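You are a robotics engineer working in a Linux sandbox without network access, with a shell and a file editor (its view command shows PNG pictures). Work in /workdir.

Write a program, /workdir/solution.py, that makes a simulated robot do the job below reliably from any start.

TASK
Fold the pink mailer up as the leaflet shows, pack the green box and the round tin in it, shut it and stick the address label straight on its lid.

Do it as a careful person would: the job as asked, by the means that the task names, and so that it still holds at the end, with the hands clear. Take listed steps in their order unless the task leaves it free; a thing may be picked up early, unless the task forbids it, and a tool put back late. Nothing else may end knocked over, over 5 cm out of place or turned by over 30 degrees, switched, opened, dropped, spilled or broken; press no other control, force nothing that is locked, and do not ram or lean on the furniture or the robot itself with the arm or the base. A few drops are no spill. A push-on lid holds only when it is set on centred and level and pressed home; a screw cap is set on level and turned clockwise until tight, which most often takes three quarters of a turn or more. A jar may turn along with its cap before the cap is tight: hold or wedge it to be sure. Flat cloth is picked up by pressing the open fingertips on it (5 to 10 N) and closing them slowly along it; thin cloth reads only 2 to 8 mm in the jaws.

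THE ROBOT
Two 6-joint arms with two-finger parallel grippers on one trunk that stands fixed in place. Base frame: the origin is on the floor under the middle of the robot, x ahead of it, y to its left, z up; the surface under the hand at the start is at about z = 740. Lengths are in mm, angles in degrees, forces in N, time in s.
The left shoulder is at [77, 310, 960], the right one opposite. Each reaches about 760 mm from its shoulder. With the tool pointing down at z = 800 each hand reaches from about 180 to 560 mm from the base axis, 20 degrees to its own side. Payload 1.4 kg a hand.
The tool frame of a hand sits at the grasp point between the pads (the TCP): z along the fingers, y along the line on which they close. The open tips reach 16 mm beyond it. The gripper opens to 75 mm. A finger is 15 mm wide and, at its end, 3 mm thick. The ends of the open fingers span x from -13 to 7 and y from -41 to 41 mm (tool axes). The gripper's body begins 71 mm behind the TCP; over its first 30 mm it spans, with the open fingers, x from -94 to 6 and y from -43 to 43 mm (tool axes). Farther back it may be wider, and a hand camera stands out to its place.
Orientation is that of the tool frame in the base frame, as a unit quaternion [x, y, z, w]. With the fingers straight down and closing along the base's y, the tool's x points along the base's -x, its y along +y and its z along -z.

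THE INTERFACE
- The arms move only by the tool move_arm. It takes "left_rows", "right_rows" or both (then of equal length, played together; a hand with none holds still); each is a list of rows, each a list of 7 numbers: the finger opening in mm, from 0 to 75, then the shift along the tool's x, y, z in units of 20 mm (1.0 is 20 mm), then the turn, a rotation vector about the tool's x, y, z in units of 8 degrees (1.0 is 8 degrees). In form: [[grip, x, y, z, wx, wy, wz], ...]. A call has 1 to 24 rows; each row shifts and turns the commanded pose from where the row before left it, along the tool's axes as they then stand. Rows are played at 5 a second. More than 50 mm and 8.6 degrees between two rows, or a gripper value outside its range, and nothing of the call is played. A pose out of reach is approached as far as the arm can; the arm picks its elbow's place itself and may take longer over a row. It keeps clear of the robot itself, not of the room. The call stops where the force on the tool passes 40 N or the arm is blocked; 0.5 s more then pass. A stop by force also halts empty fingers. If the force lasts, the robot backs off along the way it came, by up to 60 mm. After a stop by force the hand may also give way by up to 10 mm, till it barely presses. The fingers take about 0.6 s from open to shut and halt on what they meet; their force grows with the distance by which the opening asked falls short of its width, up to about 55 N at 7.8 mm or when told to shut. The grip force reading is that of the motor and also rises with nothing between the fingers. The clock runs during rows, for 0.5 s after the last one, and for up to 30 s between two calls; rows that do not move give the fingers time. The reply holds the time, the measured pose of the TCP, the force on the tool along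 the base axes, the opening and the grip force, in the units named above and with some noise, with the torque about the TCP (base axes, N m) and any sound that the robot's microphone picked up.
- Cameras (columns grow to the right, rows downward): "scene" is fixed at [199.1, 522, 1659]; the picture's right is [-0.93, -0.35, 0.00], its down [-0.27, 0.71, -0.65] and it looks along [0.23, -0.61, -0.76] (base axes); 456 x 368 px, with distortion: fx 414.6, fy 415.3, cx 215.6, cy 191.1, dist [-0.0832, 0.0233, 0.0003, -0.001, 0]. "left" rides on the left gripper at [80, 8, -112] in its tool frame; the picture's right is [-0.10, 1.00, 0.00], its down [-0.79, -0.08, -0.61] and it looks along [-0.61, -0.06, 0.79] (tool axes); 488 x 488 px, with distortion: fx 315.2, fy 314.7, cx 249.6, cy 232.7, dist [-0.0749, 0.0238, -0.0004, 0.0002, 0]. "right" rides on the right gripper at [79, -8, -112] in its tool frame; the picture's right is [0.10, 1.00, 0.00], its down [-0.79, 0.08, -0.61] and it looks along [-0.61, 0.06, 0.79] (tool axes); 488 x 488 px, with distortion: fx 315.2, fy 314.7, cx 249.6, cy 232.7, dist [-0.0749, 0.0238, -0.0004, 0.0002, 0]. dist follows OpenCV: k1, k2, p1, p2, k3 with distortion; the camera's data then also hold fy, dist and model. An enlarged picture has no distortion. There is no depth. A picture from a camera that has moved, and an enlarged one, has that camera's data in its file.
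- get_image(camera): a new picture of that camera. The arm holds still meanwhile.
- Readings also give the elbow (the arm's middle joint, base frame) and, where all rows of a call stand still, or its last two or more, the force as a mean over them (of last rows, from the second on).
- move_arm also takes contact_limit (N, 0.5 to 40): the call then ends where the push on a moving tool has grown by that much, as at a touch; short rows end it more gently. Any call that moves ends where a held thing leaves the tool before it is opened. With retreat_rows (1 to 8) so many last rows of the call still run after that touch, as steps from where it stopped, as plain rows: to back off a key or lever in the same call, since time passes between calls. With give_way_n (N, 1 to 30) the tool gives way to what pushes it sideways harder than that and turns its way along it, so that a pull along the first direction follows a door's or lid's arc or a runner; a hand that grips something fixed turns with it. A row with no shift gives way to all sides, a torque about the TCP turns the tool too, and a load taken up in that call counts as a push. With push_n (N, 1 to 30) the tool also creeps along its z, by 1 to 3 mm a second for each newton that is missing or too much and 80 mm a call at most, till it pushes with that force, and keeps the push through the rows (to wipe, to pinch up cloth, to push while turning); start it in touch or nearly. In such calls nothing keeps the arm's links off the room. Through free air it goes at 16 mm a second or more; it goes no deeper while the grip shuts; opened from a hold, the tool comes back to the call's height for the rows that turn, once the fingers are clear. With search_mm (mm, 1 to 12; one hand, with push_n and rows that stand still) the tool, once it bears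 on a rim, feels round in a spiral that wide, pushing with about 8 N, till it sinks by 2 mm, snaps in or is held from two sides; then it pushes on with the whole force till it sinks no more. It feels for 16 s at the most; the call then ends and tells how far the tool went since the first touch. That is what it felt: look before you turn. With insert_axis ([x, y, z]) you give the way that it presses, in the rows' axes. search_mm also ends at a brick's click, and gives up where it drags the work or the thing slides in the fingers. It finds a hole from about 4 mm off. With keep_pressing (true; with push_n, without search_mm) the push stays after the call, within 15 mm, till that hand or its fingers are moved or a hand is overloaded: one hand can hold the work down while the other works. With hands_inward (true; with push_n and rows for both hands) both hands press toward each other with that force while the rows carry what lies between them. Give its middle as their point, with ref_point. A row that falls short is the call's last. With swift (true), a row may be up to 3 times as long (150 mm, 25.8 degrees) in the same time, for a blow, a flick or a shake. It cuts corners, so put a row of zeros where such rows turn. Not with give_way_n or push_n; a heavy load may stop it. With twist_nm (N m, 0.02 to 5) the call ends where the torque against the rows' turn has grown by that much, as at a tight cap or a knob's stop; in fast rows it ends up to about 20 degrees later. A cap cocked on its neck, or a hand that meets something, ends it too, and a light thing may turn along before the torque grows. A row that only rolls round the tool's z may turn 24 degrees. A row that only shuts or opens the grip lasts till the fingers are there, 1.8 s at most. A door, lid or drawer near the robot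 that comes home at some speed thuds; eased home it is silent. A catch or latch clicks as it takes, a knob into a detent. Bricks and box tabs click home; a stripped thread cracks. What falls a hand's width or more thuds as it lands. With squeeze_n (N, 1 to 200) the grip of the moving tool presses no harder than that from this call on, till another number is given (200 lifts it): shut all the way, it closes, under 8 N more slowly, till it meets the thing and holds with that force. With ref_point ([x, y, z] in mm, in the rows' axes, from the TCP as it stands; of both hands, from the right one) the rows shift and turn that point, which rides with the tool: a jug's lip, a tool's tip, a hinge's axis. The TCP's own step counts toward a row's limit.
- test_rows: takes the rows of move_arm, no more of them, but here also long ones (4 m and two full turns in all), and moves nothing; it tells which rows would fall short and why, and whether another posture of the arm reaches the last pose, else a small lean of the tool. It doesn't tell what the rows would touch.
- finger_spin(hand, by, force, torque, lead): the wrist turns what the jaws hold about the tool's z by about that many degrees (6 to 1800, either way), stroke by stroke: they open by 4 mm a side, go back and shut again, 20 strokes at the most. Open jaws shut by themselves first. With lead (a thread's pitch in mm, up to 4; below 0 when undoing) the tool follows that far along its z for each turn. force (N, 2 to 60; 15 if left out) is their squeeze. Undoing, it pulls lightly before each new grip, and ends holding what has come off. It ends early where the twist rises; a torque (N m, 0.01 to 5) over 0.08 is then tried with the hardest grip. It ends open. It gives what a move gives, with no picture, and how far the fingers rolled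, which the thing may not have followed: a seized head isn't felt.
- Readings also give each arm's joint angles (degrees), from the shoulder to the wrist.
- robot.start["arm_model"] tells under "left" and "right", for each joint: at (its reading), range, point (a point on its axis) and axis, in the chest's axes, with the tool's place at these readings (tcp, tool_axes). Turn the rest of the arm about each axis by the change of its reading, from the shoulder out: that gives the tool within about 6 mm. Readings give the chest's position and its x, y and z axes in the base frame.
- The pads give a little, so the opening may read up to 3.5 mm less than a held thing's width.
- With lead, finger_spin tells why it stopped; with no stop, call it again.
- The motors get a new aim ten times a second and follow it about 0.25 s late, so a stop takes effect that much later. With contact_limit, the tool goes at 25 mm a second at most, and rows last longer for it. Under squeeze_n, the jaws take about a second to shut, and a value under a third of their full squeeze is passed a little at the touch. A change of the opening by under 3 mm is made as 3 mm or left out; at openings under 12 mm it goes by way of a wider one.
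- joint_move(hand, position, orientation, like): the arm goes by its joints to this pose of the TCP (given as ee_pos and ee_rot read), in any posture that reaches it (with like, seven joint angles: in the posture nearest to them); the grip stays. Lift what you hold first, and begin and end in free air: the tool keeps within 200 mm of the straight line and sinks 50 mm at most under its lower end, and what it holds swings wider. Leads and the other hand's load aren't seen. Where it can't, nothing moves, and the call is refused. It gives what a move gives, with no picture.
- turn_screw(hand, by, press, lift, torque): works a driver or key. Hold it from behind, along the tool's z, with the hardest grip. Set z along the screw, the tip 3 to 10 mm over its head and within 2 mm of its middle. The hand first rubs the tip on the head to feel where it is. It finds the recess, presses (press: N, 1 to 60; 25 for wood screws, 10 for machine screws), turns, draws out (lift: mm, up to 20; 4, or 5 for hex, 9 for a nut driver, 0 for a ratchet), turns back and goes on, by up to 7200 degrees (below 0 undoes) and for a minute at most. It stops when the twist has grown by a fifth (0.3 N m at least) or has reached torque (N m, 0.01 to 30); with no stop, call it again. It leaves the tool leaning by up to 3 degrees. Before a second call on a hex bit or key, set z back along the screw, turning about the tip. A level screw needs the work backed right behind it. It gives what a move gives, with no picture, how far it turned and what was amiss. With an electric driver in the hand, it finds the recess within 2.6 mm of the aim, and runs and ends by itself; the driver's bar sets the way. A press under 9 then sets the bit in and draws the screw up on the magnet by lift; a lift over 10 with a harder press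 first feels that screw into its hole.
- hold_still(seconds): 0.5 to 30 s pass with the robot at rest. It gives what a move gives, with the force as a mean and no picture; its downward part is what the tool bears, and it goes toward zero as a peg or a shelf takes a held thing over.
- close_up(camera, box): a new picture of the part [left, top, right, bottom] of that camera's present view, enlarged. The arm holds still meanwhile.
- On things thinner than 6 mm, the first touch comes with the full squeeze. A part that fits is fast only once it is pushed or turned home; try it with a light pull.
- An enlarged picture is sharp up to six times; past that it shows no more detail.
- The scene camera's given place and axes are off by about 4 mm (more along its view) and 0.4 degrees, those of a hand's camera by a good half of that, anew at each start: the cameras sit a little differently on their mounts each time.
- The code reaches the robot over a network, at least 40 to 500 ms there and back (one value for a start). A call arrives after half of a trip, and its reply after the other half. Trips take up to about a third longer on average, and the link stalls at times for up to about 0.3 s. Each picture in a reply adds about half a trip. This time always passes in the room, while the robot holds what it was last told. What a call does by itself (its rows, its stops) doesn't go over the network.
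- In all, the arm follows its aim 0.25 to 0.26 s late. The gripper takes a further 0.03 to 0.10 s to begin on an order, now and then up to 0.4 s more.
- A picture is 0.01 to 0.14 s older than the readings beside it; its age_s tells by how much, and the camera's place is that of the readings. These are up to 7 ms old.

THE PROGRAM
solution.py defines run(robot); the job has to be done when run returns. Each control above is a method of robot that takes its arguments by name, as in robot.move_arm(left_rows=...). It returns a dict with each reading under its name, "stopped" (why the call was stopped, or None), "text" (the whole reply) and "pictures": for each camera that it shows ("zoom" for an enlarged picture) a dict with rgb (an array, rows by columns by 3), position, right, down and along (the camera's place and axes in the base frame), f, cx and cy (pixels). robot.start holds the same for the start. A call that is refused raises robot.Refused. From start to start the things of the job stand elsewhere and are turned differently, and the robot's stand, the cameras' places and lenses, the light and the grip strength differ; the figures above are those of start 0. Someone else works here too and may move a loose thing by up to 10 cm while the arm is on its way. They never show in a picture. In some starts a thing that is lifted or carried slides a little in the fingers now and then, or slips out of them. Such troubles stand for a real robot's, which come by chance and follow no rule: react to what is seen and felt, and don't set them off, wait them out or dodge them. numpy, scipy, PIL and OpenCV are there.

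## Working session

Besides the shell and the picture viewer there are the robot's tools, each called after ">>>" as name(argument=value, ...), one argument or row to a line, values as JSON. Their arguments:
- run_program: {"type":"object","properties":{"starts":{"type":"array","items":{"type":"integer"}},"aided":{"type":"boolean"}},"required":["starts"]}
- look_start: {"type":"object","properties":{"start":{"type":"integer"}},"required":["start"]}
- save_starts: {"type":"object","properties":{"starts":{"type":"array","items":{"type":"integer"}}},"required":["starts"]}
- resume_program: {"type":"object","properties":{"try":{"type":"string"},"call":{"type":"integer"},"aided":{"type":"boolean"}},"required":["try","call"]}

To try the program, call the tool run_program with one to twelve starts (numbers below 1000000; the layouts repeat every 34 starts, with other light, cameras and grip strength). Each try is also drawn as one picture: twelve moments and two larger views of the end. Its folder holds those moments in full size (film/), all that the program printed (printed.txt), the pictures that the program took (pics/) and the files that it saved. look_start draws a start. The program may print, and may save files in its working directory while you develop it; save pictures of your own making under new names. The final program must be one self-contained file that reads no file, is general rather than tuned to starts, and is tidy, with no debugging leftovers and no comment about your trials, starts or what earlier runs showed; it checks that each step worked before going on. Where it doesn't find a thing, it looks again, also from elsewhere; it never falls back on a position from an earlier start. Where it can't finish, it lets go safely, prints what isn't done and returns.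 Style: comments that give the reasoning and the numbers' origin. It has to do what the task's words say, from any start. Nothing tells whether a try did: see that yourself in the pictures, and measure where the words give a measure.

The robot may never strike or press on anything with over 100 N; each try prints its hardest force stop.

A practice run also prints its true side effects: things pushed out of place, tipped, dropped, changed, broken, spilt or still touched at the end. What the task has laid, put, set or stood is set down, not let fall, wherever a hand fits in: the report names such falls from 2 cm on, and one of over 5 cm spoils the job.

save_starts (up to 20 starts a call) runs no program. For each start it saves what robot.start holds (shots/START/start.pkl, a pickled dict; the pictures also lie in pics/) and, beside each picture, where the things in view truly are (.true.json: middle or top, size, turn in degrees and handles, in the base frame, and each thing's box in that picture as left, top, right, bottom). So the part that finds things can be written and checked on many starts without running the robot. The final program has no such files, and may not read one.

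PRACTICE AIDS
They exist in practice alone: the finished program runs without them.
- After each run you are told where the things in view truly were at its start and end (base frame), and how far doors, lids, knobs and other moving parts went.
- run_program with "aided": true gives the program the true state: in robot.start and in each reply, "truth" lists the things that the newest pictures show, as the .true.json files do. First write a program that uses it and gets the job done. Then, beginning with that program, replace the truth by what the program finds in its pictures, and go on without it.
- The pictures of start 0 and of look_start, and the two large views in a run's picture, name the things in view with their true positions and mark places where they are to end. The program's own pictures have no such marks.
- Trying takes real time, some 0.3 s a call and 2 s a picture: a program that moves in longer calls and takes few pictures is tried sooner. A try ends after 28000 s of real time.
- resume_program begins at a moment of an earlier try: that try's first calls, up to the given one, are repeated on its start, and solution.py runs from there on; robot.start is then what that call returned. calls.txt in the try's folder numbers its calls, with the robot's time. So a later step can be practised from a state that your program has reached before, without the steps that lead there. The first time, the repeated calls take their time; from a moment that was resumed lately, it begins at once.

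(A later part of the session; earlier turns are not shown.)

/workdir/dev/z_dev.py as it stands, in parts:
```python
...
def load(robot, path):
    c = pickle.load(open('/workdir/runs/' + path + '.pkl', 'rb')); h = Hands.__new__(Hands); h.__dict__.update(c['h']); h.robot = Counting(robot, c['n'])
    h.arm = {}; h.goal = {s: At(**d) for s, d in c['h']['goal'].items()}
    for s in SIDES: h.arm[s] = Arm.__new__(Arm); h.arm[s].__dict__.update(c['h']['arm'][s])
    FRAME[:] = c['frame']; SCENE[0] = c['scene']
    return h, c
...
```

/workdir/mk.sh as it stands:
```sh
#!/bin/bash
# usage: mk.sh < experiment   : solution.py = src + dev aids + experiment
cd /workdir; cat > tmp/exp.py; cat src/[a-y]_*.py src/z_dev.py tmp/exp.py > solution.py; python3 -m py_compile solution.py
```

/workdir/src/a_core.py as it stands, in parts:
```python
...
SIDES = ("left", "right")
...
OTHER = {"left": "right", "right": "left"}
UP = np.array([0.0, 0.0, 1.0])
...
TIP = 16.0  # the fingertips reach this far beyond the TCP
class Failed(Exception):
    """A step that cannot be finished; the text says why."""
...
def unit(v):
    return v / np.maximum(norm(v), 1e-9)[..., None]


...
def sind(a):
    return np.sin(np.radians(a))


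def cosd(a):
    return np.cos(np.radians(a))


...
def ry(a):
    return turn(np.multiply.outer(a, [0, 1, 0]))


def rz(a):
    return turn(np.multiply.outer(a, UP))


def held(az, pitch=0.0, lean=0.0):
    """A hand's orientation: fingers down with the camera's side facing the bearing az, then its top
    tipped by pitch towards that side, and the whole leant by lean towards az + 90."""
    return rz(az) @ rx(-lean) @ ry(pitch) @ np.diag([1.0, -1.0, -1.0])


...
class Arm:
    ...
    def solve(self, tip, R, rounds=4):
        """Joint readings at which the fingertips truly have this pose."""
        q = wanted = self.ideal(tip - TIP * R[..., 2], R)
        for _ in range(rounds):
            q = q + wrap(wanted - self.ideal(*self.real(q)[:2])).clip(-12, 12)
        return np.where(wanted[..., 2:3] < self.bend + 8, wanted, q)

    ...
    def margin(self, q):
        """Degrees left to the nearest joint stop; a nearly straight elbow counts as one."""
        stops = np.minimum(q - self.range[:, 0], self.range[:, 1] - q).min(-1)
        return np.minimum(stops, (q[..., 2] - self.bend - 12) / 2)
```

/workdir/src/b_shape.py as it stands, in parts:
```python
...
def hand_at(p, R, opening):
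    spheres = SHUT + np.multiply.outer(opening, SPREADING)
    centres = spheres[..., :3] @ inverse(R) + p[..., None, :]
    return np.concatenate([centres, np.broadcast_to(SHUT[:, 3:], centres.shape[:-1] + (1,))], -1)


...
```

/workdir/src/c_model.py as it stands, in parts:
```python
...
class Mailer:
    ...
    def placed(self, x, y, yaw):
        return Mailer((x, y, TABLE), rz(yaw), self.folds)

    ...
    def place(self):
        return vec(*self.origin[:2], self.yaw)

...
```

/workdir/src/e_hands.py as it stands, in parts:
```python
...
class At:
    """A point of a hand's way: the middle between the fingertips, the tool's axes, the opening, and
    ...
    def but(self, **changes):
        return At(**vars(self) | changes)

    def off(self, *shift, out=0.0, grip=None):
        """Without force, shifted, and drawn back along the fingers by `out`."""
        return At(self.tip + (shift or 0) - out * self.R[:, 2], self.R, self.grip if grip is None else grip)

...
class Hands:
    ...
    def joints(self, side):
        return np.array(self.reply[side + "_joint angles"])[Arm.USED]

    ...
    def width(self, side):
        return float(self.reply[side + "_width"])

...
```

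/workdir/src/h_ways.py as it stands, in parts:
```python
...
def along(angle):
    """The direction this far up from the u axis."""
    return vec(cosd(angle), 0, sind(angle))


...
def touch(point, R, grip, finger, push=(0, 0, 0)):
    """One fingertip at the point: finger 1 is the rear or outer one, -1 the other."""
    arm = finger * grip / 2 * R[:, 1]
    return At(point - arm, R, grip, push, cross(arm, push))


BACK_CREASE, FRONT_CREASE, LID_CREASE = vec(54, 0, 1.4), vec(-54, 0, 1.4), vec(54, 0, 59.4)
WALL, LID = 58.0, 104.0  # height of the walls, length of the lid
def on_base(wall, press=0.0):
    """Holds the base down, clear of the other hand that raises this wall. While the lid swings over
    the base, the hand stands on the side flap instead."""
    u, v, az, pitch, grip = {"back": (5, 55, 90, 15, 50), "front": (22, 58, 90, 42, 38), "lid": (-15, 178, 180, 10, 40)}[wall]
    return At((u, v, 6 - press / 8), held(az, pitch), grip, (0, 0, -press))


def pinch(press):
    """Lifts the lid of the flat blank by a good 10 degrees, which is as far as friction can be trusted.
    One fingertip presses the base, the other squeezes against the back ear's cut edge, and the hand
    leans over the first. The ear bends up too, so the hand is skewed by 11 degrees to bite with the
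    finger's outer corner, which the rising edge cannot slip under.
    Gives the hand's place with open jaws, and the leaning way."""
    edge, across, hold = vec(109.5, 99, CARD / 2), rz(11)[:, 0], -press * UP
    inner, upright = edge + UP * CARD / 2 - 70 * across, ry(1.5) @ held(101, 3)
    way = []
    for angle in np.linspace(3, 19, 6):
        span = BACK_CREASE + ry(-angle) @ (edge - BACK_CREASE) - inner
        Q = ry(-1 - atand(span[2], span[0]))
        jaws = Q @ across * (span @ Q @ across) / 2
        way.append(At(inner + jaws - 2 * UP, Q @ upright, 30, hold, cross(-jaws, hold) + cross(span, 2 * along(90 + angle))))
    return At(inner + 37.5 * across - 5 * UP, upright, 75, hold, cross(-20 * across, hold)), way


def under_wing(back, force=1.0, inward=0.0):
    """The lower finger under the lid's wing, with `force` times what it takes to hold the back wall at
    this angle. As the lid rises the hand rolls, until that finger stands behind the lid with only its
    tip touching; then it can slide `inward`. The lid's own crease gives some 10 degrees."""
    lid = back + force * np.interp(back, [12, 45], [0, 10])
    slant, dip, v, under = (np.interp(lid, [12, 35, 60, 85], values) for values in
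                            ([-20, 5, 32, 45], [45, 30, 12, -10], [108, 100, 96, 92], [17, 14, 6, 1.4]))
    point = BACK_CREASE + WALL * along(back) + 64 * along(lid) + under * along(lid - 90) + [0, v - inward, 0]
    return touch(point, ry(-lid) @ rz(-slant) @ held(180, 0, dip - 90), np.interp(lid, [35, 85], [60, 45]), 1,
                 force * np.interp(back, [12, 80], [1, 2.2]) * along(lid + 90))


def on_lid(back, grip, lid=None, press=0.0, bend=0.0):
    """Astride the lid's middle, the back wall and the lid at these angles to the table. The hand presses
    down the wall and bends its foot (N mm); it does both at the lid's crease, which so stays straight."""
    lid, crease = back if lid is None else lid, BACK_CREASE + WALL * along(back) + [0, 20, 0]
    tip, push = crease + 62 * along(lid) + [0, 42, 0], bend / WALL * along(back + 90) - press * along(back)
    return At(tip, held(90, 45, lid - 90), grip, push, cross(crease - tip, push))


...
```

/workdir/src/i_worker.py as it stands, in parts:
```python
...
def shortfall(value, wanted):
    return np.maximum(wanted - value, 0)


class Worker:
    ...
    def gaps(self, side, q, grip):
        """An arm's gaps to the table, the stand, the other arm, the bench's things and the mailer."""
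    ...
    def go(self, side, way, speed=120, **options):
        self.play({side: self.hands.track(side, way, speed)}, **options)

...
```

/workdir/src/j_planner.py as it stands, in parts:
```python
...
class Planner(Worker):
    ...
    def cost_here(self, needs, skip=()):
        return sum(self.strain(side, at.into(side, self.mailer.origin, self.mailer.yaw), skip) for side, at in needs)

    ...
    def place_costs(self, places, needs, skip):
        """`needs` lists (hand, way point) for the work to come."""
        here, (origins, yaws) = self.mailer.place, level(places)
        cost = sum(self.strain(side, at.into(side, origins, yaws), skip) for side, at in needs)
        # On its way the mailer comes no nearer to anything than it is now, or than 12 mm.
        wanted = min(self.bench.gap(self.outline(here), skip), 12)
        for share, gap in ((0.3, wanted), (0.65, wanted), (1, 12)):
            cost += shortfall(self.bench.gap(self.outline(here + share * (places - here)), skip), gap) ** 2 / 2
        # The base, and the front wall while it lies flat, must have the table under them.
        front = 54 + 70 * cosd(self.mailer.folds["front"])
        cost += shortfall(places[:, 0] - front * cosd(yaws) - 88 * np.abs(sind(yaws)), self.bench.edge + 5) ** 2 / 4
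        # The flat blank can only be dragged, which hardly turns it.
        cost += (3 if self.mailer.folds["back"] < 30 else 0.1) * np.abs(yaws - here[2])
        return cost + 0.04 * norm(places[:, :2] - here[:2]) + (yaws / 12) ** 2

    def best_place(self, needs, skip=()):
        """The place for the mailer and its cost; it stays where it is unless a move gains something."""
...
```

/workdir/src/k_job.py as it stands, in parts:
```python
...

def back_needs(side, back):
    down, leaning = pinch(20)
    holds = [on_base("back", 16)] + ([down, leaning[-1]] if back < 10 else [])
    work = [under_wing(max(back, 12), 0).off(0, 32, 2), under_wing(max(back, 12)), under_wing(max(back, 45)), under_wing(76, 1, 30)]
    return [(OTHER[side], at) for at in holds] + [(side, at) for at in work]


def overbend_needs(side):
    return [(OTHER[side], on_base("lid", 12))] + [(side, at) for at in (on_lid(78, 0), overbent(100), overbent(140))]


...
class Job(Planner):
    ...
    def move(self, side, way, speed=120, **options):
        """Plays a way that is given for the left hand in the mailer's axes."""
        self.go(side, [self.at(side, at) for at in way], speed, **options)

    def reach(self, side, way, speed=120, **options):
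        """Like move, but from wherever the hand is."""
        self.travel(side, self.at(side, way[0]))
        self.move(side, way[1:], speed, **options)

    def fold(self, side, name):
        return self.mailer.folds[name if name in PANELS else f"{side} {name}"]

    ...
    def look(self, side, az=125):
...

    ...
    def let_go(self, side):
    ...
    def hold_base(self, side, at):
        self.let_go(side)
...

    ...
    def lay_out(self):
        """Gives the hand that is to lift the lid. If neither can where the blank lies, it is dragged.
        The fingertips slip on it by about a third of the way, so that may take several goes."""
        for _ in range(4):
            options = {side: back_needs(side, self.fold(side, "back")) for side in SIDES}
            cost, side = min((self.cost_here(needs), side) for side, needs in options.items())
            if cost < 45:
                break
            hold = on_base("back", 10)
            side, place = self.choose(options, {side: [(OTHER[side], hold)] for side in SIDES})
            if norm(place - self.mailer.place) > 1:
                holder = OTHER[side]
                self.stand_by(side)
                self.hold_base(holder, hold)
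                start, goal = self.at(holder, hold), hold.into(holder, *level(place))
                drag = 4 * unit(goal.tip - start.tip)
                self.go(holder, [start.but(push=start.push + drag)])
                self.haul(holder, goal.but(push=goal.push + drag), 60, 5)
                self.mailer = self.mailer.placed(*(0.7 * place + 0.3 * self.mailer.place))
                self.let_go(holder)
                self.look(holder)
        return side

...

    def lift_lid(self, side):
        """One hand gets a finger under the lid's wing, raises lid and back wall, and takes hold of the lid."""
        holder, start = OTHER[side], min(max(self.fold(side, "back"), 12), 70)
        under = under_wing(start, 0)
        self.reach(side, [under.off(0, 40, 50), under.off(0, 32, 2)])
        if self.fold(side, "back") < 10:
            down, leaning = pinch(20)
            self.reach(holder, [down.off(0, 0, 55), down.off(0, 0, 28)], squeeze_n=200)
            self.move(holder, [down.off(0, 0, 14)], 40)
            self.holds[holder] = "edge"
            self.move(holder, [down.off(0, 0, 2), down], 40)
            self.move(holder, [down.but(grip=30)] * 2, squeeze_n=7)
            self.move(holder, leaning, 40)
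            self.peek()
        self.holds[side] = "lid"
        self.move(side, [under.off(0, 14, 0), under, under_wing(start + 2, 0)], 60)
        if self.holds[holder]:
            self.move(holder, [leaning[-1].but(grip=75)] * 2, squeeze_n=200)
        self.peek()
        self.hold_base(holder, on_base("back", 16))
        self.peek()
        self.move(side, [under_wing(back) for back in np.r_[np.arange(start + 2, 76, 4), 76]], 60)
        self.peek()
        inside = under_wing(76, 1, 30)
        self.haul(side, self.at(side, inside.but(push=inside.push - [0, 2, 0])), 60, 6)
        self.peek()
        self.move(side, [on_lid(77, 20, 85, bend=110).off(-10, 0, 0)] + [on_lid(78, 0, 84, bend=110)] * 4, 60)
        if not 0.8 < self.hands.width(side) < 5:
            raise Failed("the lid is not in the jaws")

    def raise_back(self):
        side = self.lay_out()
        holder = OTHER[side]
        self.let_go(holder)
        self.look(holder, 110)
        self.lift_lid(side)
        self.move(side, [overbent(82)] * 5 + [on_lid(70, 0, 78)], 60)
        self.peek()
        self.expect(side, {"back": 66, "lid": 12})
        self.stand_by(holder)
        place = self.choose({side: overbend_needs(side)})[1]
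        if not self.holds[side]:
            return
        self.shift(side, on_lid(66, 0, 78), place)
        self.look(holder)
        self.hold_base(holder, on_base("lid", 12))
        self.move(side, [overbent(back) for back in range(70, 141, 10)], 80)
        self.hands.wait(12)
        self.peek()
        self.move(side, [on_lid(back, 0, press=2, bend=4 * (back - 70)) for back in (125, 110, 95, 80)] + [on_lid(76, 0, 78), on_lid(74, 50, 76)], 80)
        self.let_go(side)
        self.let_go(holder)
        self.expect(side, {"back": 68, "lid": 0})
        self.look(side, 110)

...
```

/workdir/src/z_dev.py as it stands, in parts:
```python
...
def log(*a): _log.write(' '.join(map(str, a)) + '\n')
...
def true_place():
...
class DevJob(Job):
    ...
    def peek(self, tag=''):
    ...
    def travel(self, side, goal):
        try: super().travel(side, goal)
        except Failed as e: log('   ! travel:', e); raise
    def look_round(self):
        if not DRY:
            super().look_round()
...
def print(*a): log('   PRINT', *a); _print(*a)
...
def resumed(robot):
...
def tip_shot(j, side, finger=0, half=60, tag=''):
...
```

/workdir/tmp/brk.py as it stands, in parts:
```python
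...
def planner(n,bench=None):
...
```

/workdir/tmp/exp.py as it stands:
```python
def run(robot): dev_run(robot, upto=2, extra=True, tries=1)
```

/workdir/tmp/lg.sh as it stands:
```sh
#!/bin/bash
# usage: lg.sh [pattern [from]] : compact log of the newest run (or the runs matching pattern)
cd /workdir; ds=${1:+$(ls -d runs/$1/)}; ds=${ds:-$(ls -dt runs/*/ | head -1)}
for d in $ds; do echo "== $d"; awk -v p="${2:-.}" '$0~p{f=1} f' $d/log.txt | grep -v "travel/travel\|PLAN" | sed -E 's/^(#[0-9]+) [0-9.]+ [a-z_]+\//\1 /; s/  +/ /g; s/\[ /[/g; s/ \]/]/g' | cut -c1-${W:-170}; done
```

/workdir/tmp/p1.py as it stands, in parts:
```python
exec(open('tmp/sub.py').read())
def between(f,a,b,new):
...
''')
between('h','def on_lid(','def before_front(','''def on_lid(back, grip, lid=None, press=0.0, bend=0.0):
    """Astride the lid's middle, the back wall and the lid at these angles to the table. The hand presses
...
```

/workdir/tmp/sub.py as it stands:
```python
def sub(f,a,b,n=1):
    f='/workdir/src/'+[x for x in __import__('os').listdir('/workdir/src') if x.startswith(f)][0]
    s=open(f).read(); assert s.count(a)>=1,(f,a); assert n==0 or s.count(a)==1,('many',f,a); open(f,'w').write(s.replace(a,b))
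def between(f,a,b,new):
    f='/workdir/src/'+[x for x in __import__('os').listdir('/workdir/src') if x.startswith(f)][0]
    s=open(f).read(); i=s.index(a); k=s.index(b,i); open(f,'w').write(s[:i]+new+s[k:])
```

```bash
cd /workdir; cp -r src old/src_ctx7; python3 - <<'E'
exec(open('tmp/sub.py').read())
sub('h','def pinch(press):','def pinch(press, tilt=0.0):')
sub('h','ry(1.5) @ held(101, 3)','ry(1.5 + tilt) @ held(101, 3)')
E
cat <<'E' | ./mk.sh
def run(robot):
    j = resumed(robot); j.extra = False
    side = j.lay_out(); holder = OTHER[side]; j.look(holder, 110)
    for name, press, tilt, grips in (('pos', 20, 0, (67, 64, 64, 61, 61, 58, 58)), ('sq', 20, -1.5, None), ('sq', 20, 1.5, None), ('pos', 20, -1.5, (67, 64, 64, 61, 61, 58, 58))):
        down, leaning = pinch(press, tilt); log('TRY', name, press, tilt)
        j.reach(holder, [down.off(0, 0, 40), down.off(0, 0, 14)], 80, squeeze_n=200)
        j.move(holder, [down.off(0, 0, 2), down], 40)
        if grips:
            j.move(holder, [down.but(grip=grips[0])] * 2); log('  grip force', j.hands.reply[holder + '_grip_force'])
            tip_shot(j, holder, 1, tag='closed')
            j.move(holder, [a.but(grip=g) for a, g in zip(leaning, grips[1:])], 40)
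        else:
            j.move(holder, [down.but(grip=30)] * 2, squeeze_n=7)
            j.move(holder, leaning, 40)
        log('  grip force', j.hands.reply[holder + '_grip_force'])
        j.peek()
        j.move(holder, [leaning[-1].but(grip=75)] * 2 + [down.off(0, 0, 40)], squeeze_n=200)
        j.peek(); j.mailer = j.mailer.placed(*true_place())
E
```

```text
(no output)
```

>>> resume_program(
  try="094_start130",
  call=56,
  aided=true,
)

```text
start 130: the program ran to its end; ended at 121 s after 38 calls; force stops 0; side effects: none; picture: runs/095_start130/film.png
truly, at the start (base frame, mm): pink mailer middle [358.0, -22.0, 741.0], turned -59.0 degrees; green box middle [560.0, 219.0, 749.0], turned 161.0 degrees; pink mailer inside top [362.0, -20.0, 743.0], turned -59.0 degrees; round tin middle [510.0, 322.0, 748.0], turned -63.0 degrees; address label middle [539.0, -182.0, 815.0], turned -86.0 degrees; green lead middle [285.0, 528.0, 743.0]; blue lead middle [365.0, 528.0, 743.0]; green plug middle [305.0, 661.0, 747.0], turned -9.0 degrees; blue plug middle [345.0, 651.0, 747.0], turned -174.0 degrees; green plug middle [265.0, 661.0, 747.0], turned -12.0 degrees; pink mailer front wall middle [287.0, -64.0, 741.0], turned to 0.0 degrees (shut 90.0, open 0.0); blue plug middle [385.0, 651.0, 747.0], turned -150.0 degrees; stylus stand middle [480.0, 560.0, 797.0], turned -90.0 degrees; pink mailer left front ear middle [232.0, 29.0, 741.0], turned to -0.0 degrees (shut 90.0, open 0.0); pink mailer right front ear middle [344.0, -157.0, 741.0], turned to -0.0 degrees (shut 90.0, open 0.0); earth block middle [480.0, 458.0, 760.0], turned -90.0 degrees
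truly, at the end (base frame, mm): pink mailer middle [341.0, -28.0, 742.0], turned -65.0 degrees; green box middle [560.0, 219.0, 749.0], turned 161.0 degrees; pink mailer inside top [345.0, -26.0, 743.0], turned -65.0 degrees; round tin middle [510.0, 322.0, 748.0], turned -63.0 degrees; address label middle [539.0, -182.0, 815.0], turned -86.0 degrees; pink mailer right back ear middle [461.0, -91.0, 742.0], turned to 0.7 degrees (shut 90.0, open 0.0); pink mailer right lid wing middle [532.0, -45.0, 742.0], turned to 0.4 degrees (shut 90.0, open 0.0); pink mailer right outer wall middle [392.0, -134.0, 742.0], turned to 0.0 degrees (shut 90.0, open 0.0); pink mailer back wall middle [416.0, 8.0, 742.0], turned to -0.0 degrees (shut 90.0, open 0.0); pink mailer right wall top middle [405.0, -163.0, 742.0], turned to 0.2 degrees (shut 90.0, open 0.0); pink mailer lid middle [490.0, 43.0, 742.0], turned to 0.0 degrees (shut 90.0, open 0.0); pink mailer right inner wall middle [419.0, -192.0, 742.0], turned to 0.1 degrees (shut 90.0, open 0.0); label feeder middle [582.0, -179.0, 777.0], turned -86.0 degrees; pink mailer right front ear middle [314.0, -161.0, 742.0], turned to 0.6 degrees (shut 90.0, open 0.0); pink mailer tuck flap middle [560.0, 76.0, 742.0], turned to 0.1 degrees (shut 90.0, open 0.0); pink mailer front wall middle [266.0, -63.0, 742.0], turned to 0.2 degrees (shut 90.0, open 0.0)
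truly, parts that move: pink mailer front wall turns from 90 (shut) to 0 (open) degrees: 0 at the start, 0 to 0.2 on the way, 0.2 at the end; pink mailer left front ear turns from 90 (shut) to 0 (open) degrees: -0 at the start, -0 to -0 on the way, -0 at the end; pink mailer right front ear turns from 90 (shut) to 0 (open) degrees: -0 at the start, -0 to 0.6 on the way, 0.6 at the end; pink mailer right wall top turns from 90 (shut) to 0 (open) degrees: 0 at the start, 0 to 0.2 on the way, 0.2 at the end; pink mailer left inner wall turns from 90 (shut) to 0 (open) degrees: 0 at the start, 0 to 0 on the way, 0 at the end; pink mailer left wall top turns from 90 (shut) to 0 (open) degrees: 0 at the start, 0 to 0 on the way, 0 at the end; pink mailer left back ear turns from 90 (shut) to 0 (open) degrees: 0 at the start, 0 to 0 on the way, 0 at the end; pink mailer left outer wall turns from 90 (shut) to 0 (open) degrees: -0 at the start, -0 to -0 on the way, -0 at the end
```

```bash
cd /workdir; W=150 tmp/lg.sh | grep -v "reach\|L2 \|R2 at .* 12\.\|R[0-9]* at \[[^]]* 3[0-9]\.[0-9]*\]"
```

```text
== runs/095_start130/
RESUME /workdir/runs/094_start130/ck0 0.0
#59 LOOK r true [344.2 -16.1 31.8] tilt 0 | moved [0. 0. 0.] | err [0. 0. 0.] {} 0.0s
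TRY pos 20 0
#61 _run_code R2 at [76. -92.2 10.9] d [-1.5 0.6 -0.9] r [-0.1 0.2 0.1] F [4.7 0.6 0.2] 
#62 _run_code R10 at [75.3 -91.6 -2.7] d [-2.3 1.2 -0.5] r [0.3 0.6 0.1] F [4.9 0.5 21.9] 
#63 _run_code R2 at [75. -91.6 -2.2] d [-2.6 1.2 -0.] r [0.3 0.7 0.1] F [3.2 0.4 20.5] w 69.4 
 grip force 13.8
#65 >> closed [345.2 -15.1 31.8] tilt 0 
#66 _run_code R6 at [73.9 -91.8 6.7] d [0.4 0.4 -3.] r [0.3 0.1 0.4] F [2.9 -0.2 17.3] w 59.8 
 grip force 8.6
#67 >> [343.2 -15.1 31.8] tilt 0 B=13 Rbe=14
#69 >> [340.2 -17.2 30.8] tilt 0 
TRY sq 20 -1.5
#71 _run_code R2 at [76.5 -93. 11.9] d [-1.1 -0.2 0.1] r [-0. -0.2 -0.1] F [-0.2 -0.5 1.6] 
#72 _run_code R10 at [76.9 -91. -1.3] d [-0.7 1.8 0.9] r [0.4 0.3 0.] F [3. 0.1 22.3] 
#73 _run_code R2 at [75.8 -91.1 -1.5] d [-1.8 1.7 0.7] r [0.3 0.8 0.] F [-0.1 -0.1 21.2] w 61.9 
#74 _run_code R6 at [66.4 -90.7 5.1] d [-7.1 1.5 -4.7] r [0.6 1.3 -0.1] F [-0.4 -0.5 17.2] w 43.4 
 grip force 0.1
#75 >> [341.2 -16.2 30.8] tilt 0 
#76 _run_code R10 at [78.7 -94.2 40.8] d [1.1 -1.5 3.] r [-0.5 -0.3 0.2] F [-6.1 -0.2 -0.4] 
#77 >> [337.2 -18.2 29.8] tilt 0 
TRY sq 20 1.5
#79 _run_code R2 at [76.6 -92.5 10.6] d [-1. 0.3 -1.2] r [0.2 0.1 -0.2] F [4.1 0.7 -0.5] 
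#80 _run_code R10 at [76.2 -92.3 -2.2] d [-1.4 0.5 0.] r [0.2 0.5 -0.5] F [-1.6 1.3 21.8] 
#81 _run_code R2 at [80.1 -92.4 -2.7] d [2.5 0.4 -0.5] r [-0.1 -0.3 -0.3] F [1.2 0.2 19.9] w 60.2 
#82 _run_code R6 at [79.9 -91.4 6.7] d [6.4 0.8 -3.] r [0.1 -1.1 0.4] F [4.1 1.1 16.5] w 55.3 
 grip force 3.2
#83 >> [339.2 -18.2 29.8] tilt 0 B=12 Rbe=14
#85 >> [332.2 -20.3 27.8] tilt 0 
TRY pos 20 -1.5
#87 _run_code R2 at [78. -91.7 11.3] d [0.4 1.1 -0.5] r [0.2 -0.1 -0.2] F [-2.3 -0.9 0.8] 
#88 _run_code R10 at [75.4 -91.6 -1.2] d [-2.2 1.2 1.] r [0.4 0.4 0.1] F [0.5 0.4 22.1] 
#89 _run_code R2 at [73. -91.2 -1.2] d [-4.6 1.6 1.] r [0.5 0.8 0.] F [0.3 0.4 21.6] w 69.2 
 grip force 10.0
#90 >> closed [332.2 -20.3 27.8] tilt 0 
#91 _run_code R6 at [70.6 -89.9 7.3] d [-2.9 2.4 -2.4] r [0.4 0.6 0.1] F [-0.4 0.5 19.9] w 57.0 
 grip force 0.0
#92 >> [330.2 -20.3 26.8] tilt 0 Rbe=1
#94 >> [327.3 -22.4 25.8] tilt 0 Rbe=1
```

```bash
cd /workdir; cat tmp/brk.py tmp/dryall.sh; python3 - <<'E'
exec(open('tmp/sub.py').read())
between('h','def under_wing(','def on_lid(','''def under_lid(back, force=1.0, v=62.0, under=1.4):
    """The lower finger under the lid from the side, with `force` times what it takes to hold the back
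    wall at this angle. It reaches past the wing, whose crease is too weak to bear the load. As the lid
    rises the hand rolls, until its jaws stand astride the lid. The lid's own crease gives some 10 degrees."""
    lid = back + force * np.interp(back, [12, 45], [0, 10])
    slant, dip = (np.interp(lid, [12, 40, 65, 85], values) for values in ([-20, 10, 35, 45], [38, 28, 12, 0]))
    point = BACK_CREASE + WALL * along(back) + 64 * along(lid) + under * along(lid - 90) + [0, v, 0]
    return touch(point, ry(-lid) @ rz(-slant) @ held(180, 0, dip - 90), np.interp(lid, [35, 85], [60, 45]), 1,
                 force * np.interp(back, [12, 80], [1, 2.2]) * along(lid + 90))


''')
sub('h','''        way.append(At(inner + jaws - 2 * UP, Q @ upright, 30, hold,''','''        way.append(At(inner + jaws - 2 * UP, Q @ upright, grip, hold,''')
sub('h','    for angle in np.linspace(3, 19, 6):','    for angle, grip in zip(np.linspace(3, 19, 6), (64, 64, 61, 61, 58, 58)):')
between('k','def back_needs(','def overbend_needs','''def back_needs(side, back):
    down, leaning = pinch(20)
    holds = [on_base("back", 16)] + ([down.off(0, 0, 45), down, leaning[-1]] if back < 10 else [])
    work = [under_lid(max(back, 12), 0, 142, 14), under_lid(max(back, 12)), under_lid(max(back, 45)), under_lid(76)]
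    return [(OTHER[side], at) for at in holds] + [(side, at) for at in work]


''')
between('k','    def lift_lid(','    def raise_back(','''    def pinch_up(self, side):
        """The bite holds only if the outer fingertip stands right on the table, so the hand's tilt is varied."""
        for tilt in (1, 2.5, -0.5, 4):
            down, leaning = pinch(20, tilt)
            self.reach(side, [down.off(0, 0, 45), down.off(0, 0, 28)], squeeze_n=200)
            self.move(side, [down.off(0, 0, 14)], 40)
            self.holds[side] = "edge"
            self.move(side, [down.off(0, 0, 2), down], 40)
            self.move(side, [down.but(grip=67)] * 2)
            self.move(side, leaning, 40)
            self.peek()
            if self.hands.reply[side + "_grip_force"] > 2:
                return
            self.let_go(side)
            self.look(side, 110)
        raise Failed("the blank's edge slips out of the jaws")

    def lift_lid(self, side):
        """One hand gets a finger under the lid, raises lid and back wall, and takes hold of the lid."""
        holder, start = OTHER[side], min(max(self.fold(side, "back"), 12), 70)
        beside = under_lid(start, 0, 142, 14)
        self.reach(side, [beside.off(0, 10, 50), beside])
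        if self.fold(side, "back") < 10:
            self.pinch_up(holder)
        self.holds[side] = "lid"
        self.move(side, [beside, under_lid(start, 0, 100, 12), under_lid(start, 0, 60, 5), under_lid(start + 1, 0, 60)], 80)
        self.peek()
        if self.holds[holder]:
            self.go(holder, [self.hands.goal[holder].but(grip=66)] * 2)
        self.hold_base(holder, on_base("back", 16))
        self.peek()
        self.move(side, [under_lid(back) for back in np.r_[np.arange(start + 2, 76, 4), 76]], 60)
        self.peek()
        self.move(side, [on_lid(77, 20, 85, bend=110).off(-10, 0, 0)] + [on_lid(78, 0, 84, bend=110)] * 4, 60)
        if not 0.8 < self.hands.width(side) < 5:
            raise Failed("the lid is not in the jaws")

''')
E
grep -n "under_wing" src/*.py; cat tmp/load.py | head -40
```

```text
exec(open('/workdir/tmp/load.py').read())
class FakeHands:
    def __init__(s,st): s.arm={k:Arm(st,k) for k in SIDES}
def planner(n,bench=None):
    st=pickle.load(open(f'/workdir/shots/{n%34}/start.pkl','rb')); j=Job.__new__(Job); j.hands=FakeHands(st); T=truth0(n)
    j.mailer=Mailer((*T['pink mailer']['centre'][:2],740),rz(T['pink mailer']['yaw']+90))
    x0=max(j.mailer.points('rim')[:,0].max()+10,550); C=Bench.CELLS
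    j.bench=bench or Bench(np.where((C[:,0]>x0)&(C[:,1]>-350)&(C[:,1]<40),20+2.2*(C[:,0]-x0),0),190)
    if not bench:
        for k,nm in(('green box','green box'),('tin','round tin'),('label','address label')):
            t=T[nm]; j.bench.note(k,Block((*t['centre'][:2],740+THINGS[k][1]),t['yaw']+90*(k=='label'),THINGS[k][0]))
    return j
def breakdown(j,needs,place):
    for k,(side,a) in enumerate(needs):
        at=a.into(side,*level(np.array(place,float))); arm=j.hands.arm[side]; q=arm.solve(at.tip,at.R); aim=q+arm.lead(q,at.push,at.twist)
        print(k,side[0],a.tip.round(),'q',q.round(),'lead',(aim-q).round(),'m %.0f %.0f body %.0f bench %.0f'%(arm.margin(q),arm.margin(aim),body_gap(arm_at(arm.chain(aim),at.grip)),j.bench.gap(arm_at(arm.real(q),at.grip))),'cost %.0f'%j.strain(side,at))
#!/bin/bash
cd /workdir; printf '%s\n' "$@" | xargs -P2 -I{} sh -c 'python3 tmp/fake.py {} > tmp/dry/out{}.txt 2>&1'
for n in "$@"; do echo "== $n: $(grep -ac SLIDE tmp/dry/$n/log.txt) slides; costs $(grep -a 'PLAN.*()' tmp/dry/$n/log.txt | sed 's/.*cost \([0-9]*\).*/\1/' | awk '$1>15' | tr '\n' ' ') $(tail -1 tmp/dry/$n/log.txt | cut -c1-100)"; grep -a 'PRINT\|! travel' tmp/dry/$n/log.txt | sort | uniq -c | head -4 | cut -c1-150; done
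import glob,pickle,time,json,sys
for _f in sorted(glob.glob('/workdir/src/[a-y]_*.py')): exec(compile(open(_f).read(),_f,'exec'))
np.set_printoptions(precision=2,suppress=True,linewidth=220)
def truth0(n):
    T={}
    for cc in ['scene','left','right']:
        for t in json.load(open(f'/workdir/shots/{n%34}/pics/000_{cc}.true.json'))['things']: T[t['name']]=t
    return T
def draw(view,m,size=None):
    im=view.rgb[...,::-1].copy(); S=2; im=cv2.resize(im,None,fx=S,fy=S,interpolation=cv2.INTER_CUBIC)
    for p in view.contour()[0]: 
        x,y=np.round((p+.5)*S-.5).astype(int)
        if 0<=y<im.shape[0] and 0<=x<im.shape[1]: im[y,x]=(0,255,255)
    if m is not None:
        P,W,_=m.edges(view.eye); k=view.sees(P)
        for p,kk in zip(view.project(P),k): cv2.circle(im,np.round((p+.5)*S-.5).astype(int).tolist(),2,(0,160,0) if kk else (255,0,0),-1)
    return im if size is None else cv2.resize(im,(size,size*im.shape[0]//im.shape[1]),interpolation=cv2.INTER_AREA)
def sheet(ims,cols,out='/workdir/tmp/a.png'):
    H=max(i.shape[0] for i in ims); W=max(i.shape[1] for i in ims)
    ims=[cv2.copyMakeBorder(i,0,H-i.shape[0],0,W-i.shape[1],0) for i in ims]; ims+=[ims[0]*0]*(-len(ims)%cols)
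    cv2.imwrite(out,np.vstack([np.hstack(ims[i:i+cols]) for i in range(0,len(ims),cols)]))
def label(im,t): cv2.putText(im,str(t),(4,18),0,.6,(0,0,0),4); cv2.putText(im,str(t),(4,18),0,.6,(0,255,255),1); return im
def unslim(d):
    v=View(dict(rgb=d['rgb'],position=d['eye'],right=d['R'][:,0],down=d['R'][:,1],along=d['R'][:,2],f=d['focal'][0],fy=d['focal'][1],cx=d['middle'][0],cy=d['middle'][1],dist=d['dist']),d['robot'])
    for k in ('side','joints','mount'):
        if k in d: setattr(v,k,d[k])
    return v
def dataset(r):
    D=pickle.load(open(f'/workdir/runs/{r}/data.pkl','rb')); n=int(r.split('start')[1]); T=truth0(n); t=T['pink mailer']
    a=vec(*t['centre'][:2],t['yaw']+90); b=D['place']; G={}
    for k,v in T.items():
        if "centre" not in v: continue
        G[k]=vec(*(rz(b[2]-a[2])[:2,:2]@(vec(*v['centre'][:2])-a[:2])+b[:2]),v['centre'][2],v.get('yaw',0)+b[2]-a[2])
    return D,Mailer((0,0,TABLE),np.eye(3)).placed(*b),G
```

```bash
cd /workdir; cat > tmp/t1.py <<'E'
exec(open('tmp/brk.py').read())
for b,f,v,u in ((12,0,142,14),(12,0,100,12),(12,0,60,5),(12,1,62,1.4),(20,1,62,1.4),(30,1,62,1.4),(45,1,62,1.4),(60,1,62,1.4),(76,1,62,1.4)):
    at=under_lid(b,f,v,u); S=hand_at(at.tip-TIP*at.R[:,2],at.R,at.grip); print(b,v,at.tip.round(),at.R[:,2].round(2),'table gap %.0f'%(S[:,2]-S[:,3]).min())
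out=[]
for n in range(34):
    j=planner(n); c={s:j.cost_here(back_needs(s,0)) for s in SIDES}; s=min(c,key=c.get)
    line=f'{n}:{j.mailer.place.round()} {s[0]}{c[s]:.0f}'
    if c[s]>=30:
        best=min((j.best_place(back_needs(s,0))[1],s,tuple(j.best_place(back_needs(s,0))[0].round())) for s in SIDES); line+=f' -> {best[1][0]}{best[0]:.0f} {np.array(best[2])}'
    print(line)
E
python3 tmp/t1.py
```

```text
12 142 [178. 125.  38.] [ 0.39 -0.74 -0.55] table gap 11
12 100 [177.  83.  39.] [ 0.39 -0.74 -0.55] table gap 13
12 60 [176.  43.  46.] [ 0.39 -0.74 -0.55] table gap 20
12 62 [175.  45.  50.] [ 0.39 -0.74 -0.55] table gap 23
20 62 [161.  45.  68.] [ 0.33 -0.82 -0.47] table gap 41
30 62 [141.  47.  87.] [ 0.22 -0.87 -0.45] table gap 63
45 62 [110.  54. 106.] [ 0.03 -0.86 -0.51] table gap 90
60 62 [ 82.  59. 117.] [-0.06 -0.78 -0.62] table gap 108
76 62 [ 51.  62. 123.] [-0.05 -0.71 -0.71] table gap 119
0:[363. -50.  19.] l39 -> r3 [342. -50.  19.]
1:[381. -84.  16.] l2
2:[346.  55.   3.] l0
3:[308. -15. -21.] l0
4:[359. -36.  -9.] l0
5:[338. -79.   2.] l4
6:[361.  15. -12.] l23
7:[248. 101.   1.] r0
8:[341.   7.   5.] l0
9:[269.  58.  11.] l84 -> l22 [328.  87.  11.]
10:[318. -14.  29.] l8
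11:[254.   8.  -9.] l0
12:[287. 158. -14.] l0
13:[ 387. -132.   -2.] l8
14:[321. -39.   4.] l0
15:[292.  85.  -9.] l0
16:[367.  27.   2.] l54 -> l2 [332.  50.   2.]
17:[341.  26. -20.] l0
18:[361.   5. -10.] l0
19:[223.  42.  22.] l17
20:[311.  -7. -17.] l0
21:[291. -22.  -6.] l0
22:[263.  41.  -8.] l6
23:[313. -69. -18.] l0
24:[232.  50.  -2.] l4
25:[285.  62. -21.] l0
26:[415.  54.  38.] l3777 -> l13 [350.   8.  38.]
27:[245.  32.  20.] l0
28:[358. -22.  31.] l0
29:[343.  20.   4.] l0
30:[ 350. -115.   15.] l1
31:[222.  97.   2.] l50 -> l34 [328.  83.   9.]
32:[ 291. -116.   17.] l15
33:[314.  82.  14.] l76 -> l12 [350.  67.  12.]
```

```bash
cd /workdir; grep -a "SURVEY\|PLAN" runs/094_start128/log.txt | cut -c1-330 | head; W=150 tmp/lg.sh '094*128' '===== ck0' | head -22
```

```text
SURVEY [411.6  53.2  37.5] gauge (array([415.,  54.,  38.]), array([411.6,  53.2,  37.5])) edge 247.55019154688807 {'green box': (array([659.2, 353.8, 749. ]), -56), 'tin': (array([372.4, 332.8, 748.5]), 39), 'label': (array([ 565.7, -232.3,  815.3]), 20), 'feeder': (array([ 606. , -217.3,  777.3]), 20)}
   PLAN [411.6  53.2  37.5] -> [402. -20.  20.] cost 58 () 0.4s
   PLAN [411.6  53.2  37.5] -> [392.  87.   7.] cost 104 () 0.4s
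   PLAN [411.6  53.2  37.5] -> [402. -20.  20.] cost 58 ('green box', 'tin') 0.3s
   PLAN [411.6  53.2  37.5] -> [388.   84.5   8. ] cost 94 ('green box', 'tin') 0.3s
   PLAN [402.1  -5.7  31.5] -> [398.   0.  20.] cost 44 () 0.4s
   PLAN [402.1  -5.7  31.5] -> [392.  87.   7.] cost 88 () 0.4s
   PLAN [402.1  -5.7  31.5] -> [398.   0.  20.] cost 44 ('green box', 'tin') 0.3s
   PLAN [402.1  -5.7  31.5] -> [388.   84.5   8. ] cost 78 ('green box', 'tin') 0.3s
== runs/094_start128/
#57 78.2 ===== ck0 @56 raising the back wall
#59 hold_base R3 at [2.8 -55.3 16.8] d [-2.2 -0.3 -2.] r [-0. 0.4 0.1] F [1.5 -0.7 1.4] w 50.0 
#60 hold_base R6 at [2.2 -54.6 1.2] d [-2.8 0.4 -3.5] r [-0. 0.4 0.2] F [4.3 -0.6 10.9] w 50.0 
#61 lay_out R2 at [-1. -58.9 1.3] d [-6. -3.9 -3.5] r [-0.5 0.9 -0.] F [3.5 3. 9.1] w 50.2 
#62 haul R8 at [-71.7 -107.2 1.] d [-7.8 -1.1 -3.7] r [-0.7 1.1 0.6] F [5.2 2.2 7.1] w 50.0 
#63 haul R1 at [-78.4 -106.9 2.] d [-22.3 -1.7 -2.8] r [-0.3 4.4 -0.5] F [2.3 2.8 11.3] w 49.9 
#64 haul R2 at [-69.7 -107.2 2.7] d [-28.1 -2.7 -2.1] r [-0.3 5.6 -0.6] F [-1.5 0.3 11.2] w 49.9 
#65 haul R1 at [-63.9 -107.7 2.3] d [-28.1 -4.2 -2.4] r [-0.3 5.7 -0.8] F [-6.7 1.4 11.3] w 49.9 
#66 let_go R11 at [12.2 -89.6 96.8] d [-0.8 -3.7 -0.2] r [0. -0.2 -0.2] F [-1.9 0.2 -1.6] w 50.0 
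#70 LOOK r true [402.1 -5.7 31.5] tilt 0 | moved [-2.8 -7.7 6.2] | err [2.8 7.7 -6.2] {} 0.0s
#72 hold_base R3 at [1.4 -52.8 15.8] d [-3.6 2.2 -2.9] r [-0.2 0.5 -0.1] F [-2.7 -0.2 1.5] w 50.0 
#73 hold_base R6 at [1.1 -53.7 0.9] d [-3.9 1.3 -3.9] r [0.3 0.8 0.3] F [-1.5 0.4 9.] w 50.0 
#74 lay_out R2 at [-0.3 -50.4 1.4] d [-5.3 4.6 -3.4] r [0.6 1.5 0.3] F [2. -0.6 9.2] w 50.3 
#75 haul R2 at [-9. -43. 1.9] d [-2.5 4.9 -2.8] r [0.5 0.9 0.9] F [7.2 -0.8 5.8] w 50.2 
#76 haul R1 at [-8.8 -44.7 1.4] d [-4.8 8.1 -3.4] r [0.6 1.3 0.8] F [-0. 0.4 8.9] w 50.2 
#77 let_go R11 at [3.9 -78.2 98.3] d [0.7 0.1 1.2] r [-0.1 -0.4 0.1] F [6.4 2.4 -1.4] w 50.0 
#81 LOOK r true [395.1 -6.7 28.5] tilt 0 | moved [-4.2 -4.9 5.] | err [4.2 4.9 -5.] {} 0.0s
#85 LOOK r true [395.1 -6.7 28.5] tilt 0 | moved [0. 0. -0.] | err [0. 0. 0.] {} 0.0s
#87 lift_lid L3 at [182.1 121.2 34.5] d [2.5 1.1 0.1] r [-0.1 -0.3 0.] F [-2.5 1. 1.7] w 59.0 
 ! travel: the right hand has no free way to [508. -51. 793.]
 PRINT raising the back wall: the right hand has no free way to [508. -51. 793.]
```

View /workdir/shots/26/pics/000_scene.png

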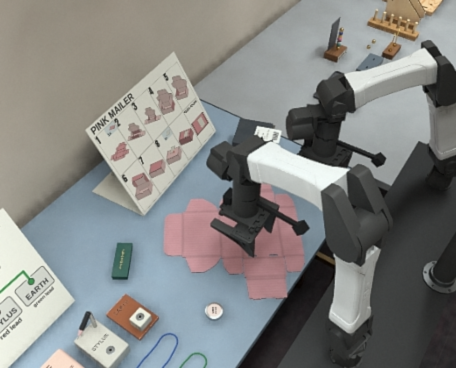

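```bash
cd /workdir; python3 - <<'E'
exec(open('tmp/sub.py').read())
between('j','        # The base, and the front wall while','        return cost + 0.04','''        # The base must have the table under it.
        cost += shortfall(places[:, 0] - 54 * cosd(yaws) - 88 * np.abs(sind(yaws)), self.bench.edge + 5) ** 2 / 4
        # The flat blank can only be dragged, which hardly turns it.
        cost += (10 if self.mailer.folds["back"] < 30 else 0.1) * np.abs(yaws - here[2])
''')
sub('k','        The fingertips slip on it by about a third of the way, so that may take several goes."""','        The fingertips slip on it a little, so that may take several goes."""')
sub('k','drag = 4 * unit(','drag = 2 * unit(')
sub('k','self.mailer.placed(*(0.7 * place + 0.3 * self.mailer.place))','self.mailer.placed(*(0.85 * place + 0.15 * self.mailer.place))')
E
echo "def run(robot): dev_run(robot, upto=8, extra=True, tries=1)" | ./mk.sh; time tmp/dryall.sh 5 26
```

```text
== 5: 0 slides; costs     PRINT FAILED raising the back wall
      1    PRINT FAILED raising the back wall
      1    PRINT raising the back wall: the blank's edge slips out of the jaws
== 26: 0 slides; costs 72     PRINT FAILED raising the back wall
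      1    ! travel: the right hand has no free way to [485. -17. 783.]
      1    PRINT FAILED raising the back wall
      1    PRINT raising the back wall: the right hand has no free way to [485. -17. 783.]
real	0m2.489s
user	0m3.449s
sys	0m0.322s
```

```bash
cd /workdir; cat tmp/fake.py | head -70; grep -a "PLAN\|travel:" tmp/dry/26/log.txt | head
```

```text
"""kinematic stand-in for the robot, to catch slips before a real run"""
import pickle,sys,os,runpy,numpy as np
os.environ['DRY']='1'; n=int(sys.argv[1]); os.makedirs(f'/workdir/tmp/dry/{n}',exist_ok=True); os.chdir(f'/workdir/tmp/dry/{n}')
G=runpy.run_path('/workdir/solution.py'); G=G['run'].__globals__; globals().update({k:v for k,v in G.items() if not k.startswith('__') and k!='n'})
st=pickle.load(open(f'/workdir/shots/{n}/start.pkl','rb'))
class R:
    start=st; Refused=RuntimeError
    def __init__(s):
        s.arm={k:Arm(st,k) for k in SIDES}; s.r=dict(st); s.r.update(stopped=None,text='t:'); s.r.pop('pictures')
        for a in s.arm.values(): a.errors=a.errors*0
    def q(s,k): return np.array(s.r[k+'_joint angles'])[Arm.USED]
    def joint_move(s,**k): return dict(s.r)
    def hold_still(s,seconds): s.r['t']+=seconds; return dict(s.r)
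    def move_arm(s,**kw):
        for k in SIDES:
            if k+'_rows' in kw:
                p,Q=s.arm[k].chain(s.q(k))[:2]; lim=3 if kw.get('swift') else 1
                for r in kw[k+'_rows']:
                    r=np.array(r); assert norm(r[1:4])<=2.5*lim and norm(r[4:])<=1.075*lim and 0<=r[0]<=75,r
                    p=p+Q@r[1:4]*20; Q=Q@turn(r[4:]*8)
                s.r[k+'_joint angles']=np.insert(s.arm[k].solve(p+16*Q[:,2],Q),2,0); s.r[k+'_width']=max(r[0],42 if G['Dev'].job and G['Dev'].job.holds[k] in ('tin','green box') or G['Dev'].step.startswith('packing') and k=='left' else 2.3); nrow=len(kw[k+'_rows'])
        s.r['t']=round(s.r['t']+nrow*.2+.8,1); return dict(s.r)
    def get_image(s,camera):
        pic=dict(st['pictures'][camera]); s.r['t']=round(s.r['t']+.4,1)
        if camera!='scene':
            p0,R0=s.arm[camera].chain(np.array(st[camera+'_joint angles'])[Arm.USED])[:2]; p,Q=s.arm[camera].chain(s.q(camera))[:2]
            pic['position']=p+Q@R0.T@(pic['position']-p0)
            for k in('right','down','along'): pic[k]=Q@R0.T@pic[k]
        return dict(s.r,pictures={camera:pic})
        v=View(pic,np.zeros((1,4))); im=np.zeros((v.rgb.shape[0]*2,v.rgb.shape[1]*2,3),'u1')+np.uint8([155,168,184])
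        for name,(Q,t) in M.frames.items():
            c=PANELS[name].corners; c=np.vstack([np.linspace(a,b,6) for a,b in zip(c,np.roll(c,-1,0))])+[0,0,1.4]
            cv2.fillPoly(im,[np.round(v.project(c@Q.T+t)*2+.5).astype('i4')],(210,152,156))
        pic['rgb']=cv2.resize(im,None,fx=.5,fy=.5,interpolation=cv2.INTER_AREA)
        return dict(s.r,pictures={camera:pic})
    def close_up(s,camera,box): r=s.get_image(camera); r['pictures']={'zoom':r['pictures'][camera]}; return r
T={t['name']:t for c in('scene','left','right') for t in json.load(open(f'/workdir/shots/{n}/pics/000_{c}.true.json'))['things']}
M=Mailer((*T['pink mailer']['centre'][:2],740),rz(T['pink mailer']['yaw']+90))
G['M_'][0]=M; st['truth']=list(T.values()); G['run'](R())
   PLAN [415.  54.  38.] -> [358.   0.  38.] cost 13 () 0.4s
   PLAN [415.  54.  38.] -> [300.   17.5  32. ] cost 72 () 0.4s
   ! travel: the right hand has no free way to [485. -17. 783.]
```

```bash
cd /workdir; sed -i "s/s.r\[k+'_joint angles'\]=np.insert/s.r[k+'_grip_force']=9; &/" tmp/fake.py; python3 - <<'E'
exec(open('tmp/sub.py').read())
sub('z',"        except Failed as e: log('   ! travel:', e); raise","""        except Failed as e:
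            q = self.hands.arm[side].solve(goal.tip, goal.R)
            log('   ! travel:', e, 'margin %.0f' % self.hands.arm[side].margin(q), 'gaps', self.gaps(side, q[None], [goal.grip])[0], 'from', self.gaps(side, self.hands.joints(side)[None], [self.hands.width(side)])[0]); raise""")
E
echo "def run(robot): dev_run(robot, upto=8, extra=True, tries=1)" | ./mk.sh; time tmp/dryall.sh 5 26; grep -a "travel:" tmp/dry/26/log.txt
```

```text
== 5: 0 slides; costs 51  #175 364.8 ===== END @175 cpu 5
== 26: 0 slides; costs 72  #181 375.8 ===== END @181 cpu 6
real	0m5.854s
user	0m11.105s
sys	0m0.211s
```

```bash
cd /workdir; sed -i "s/s.r\[k+'_grip_force'\]=9;/s.r[k+'_grip_force']=float(os.environ.get('GF',9));/" tmp/fake.py; GF=0 tmp/dryall.sh 26 ; grep -a "travel:" tmp/dry/26/log.txt;  tail -12 tmp/dry/26/log.txt | cut -c1-150
```

```text
== 26: 0 slides; costs 72     PRINT FAILED raising the back wall
      1    ! travel: the right hand has no free way to [485. -17. 783.] margin -7 gaps [ 51.8  79.8 126.9 116.9  49.3] from [172.1 130.5 290.8 236.6 2
      1    PRINT FAILED raising the back wall
      1    PRINT raising the back wall: the right hand has no free way to [485. -17. 783.]
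   ! travel: the right hand has no free way to [485. -17. 783.] margin -7 gaps [ 51.8  79.8 126.9 116.9  49.3] from [172.1 130.5 290.8 236.6 232.9]
#23 31.6 lift_lid/pinch_up R2 at [ 75.4 -93.1   6.7] d [-2.2 -0.3 -5.1] r [-0.1  0.5  0. ] F [0.4 1.  0.7] 
#24 34.4 lift_lid/pinch_up R10 at [ 48.1 -80.6 -76.1] d [-29.5  12.2 -73.9] r [3.8 5.8 0. ] F [0.4 1.  0.7] 
#25 35.6 lift_lid/pinch_up R2 at [ 48.1 -80.6 -76.1] d [-29.5  12.2 -73.9] r [3.8 5.8 0. ] F [0.4 1.  0.7] w 67.0 
#26 37.6 lift_lid/pinch_up R6 at [ 18.3 -82.8 -54. ] d [-55.2   9.5 -63.7] r [ 3.  10.7 -0.6] F [0.4 1.  0.7] w 58.0 
#27 41.2 pinch_up/let_go R14 at [ 57.4 -97.7 109.3] d [ 2.3 -1.3  6.9] r [ 0.  -0.7 -0.1] F [0.4 1.  0.7] w 58.0 
#28 43.0 travel/travel R5 at [-103.5  -74.6  235.6] d [-2.9  0.8 -0.6] r [ 0.3  0.4 -0.3] F [0.4 1.  0.7] 
   ! travel: the right hand has no free way to [485. -17. 783.] margin -7 gaps [ 51.8  79.8 126.9 116.9  49.3] from [172.1 130.5 290.8 236.6 232.9]
   PRINT raising the back wall: the right hand has no free way to [485. -17. 783.]
#30 45.0 travel/travel R4 at [ -96.6 -199.   155.2] d [ 0.1  0.  -4.6] r [0.3 0.3 0.2] F [0.4 1.  0.7] 
#31 48.2 travel/travel L12 at [ 27.4 143.  240.4] d [-0.1  1.   4.2] r [-0.4 -0.4 -0.3] F [ 0.1  0.3 -0.4] 
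===== FAILED raising the back wall
   PRINT FAILED raising the back wall
```

```bash
cd /workdir; python3 - <<'E'
exec(open('tmp/sub.py').read())
sub('k','''    down, leaning = pinch(20)
    holds =''','''    down, leaning = pinch(20, 3)
    holds =''')
E
echo "def run(robot): dev_run(robot, upto=8, extra=True, tries=1)" | ./mk.sh; tmp/dryall.sh 26 9; grep -a PLAN tmp/dry/26/log.txt | head -4
```

```text
== 26: 0 slides; costs 72 69  #192 393.4 ===== END @192 cpu 7
== 9: 0 slides; costs 28 48  #187 385.4 ===== END @187 cpu 7
   PLAN [415.  54.  38.] -> [340.   0.  38.] cost 14 () 0.5s
   PLAN [415.  54.  38.] -> [300.   17.5  32. ] cost 72 () 0.5s
   PLAN [351.2   8.1  38. ] -> [340.   0.  38.] cost 11 () 0.5s
   PLAN [351.2   8.1  38. ] -> [300.   17.5  32. ] cost 69 () 0.5s
```

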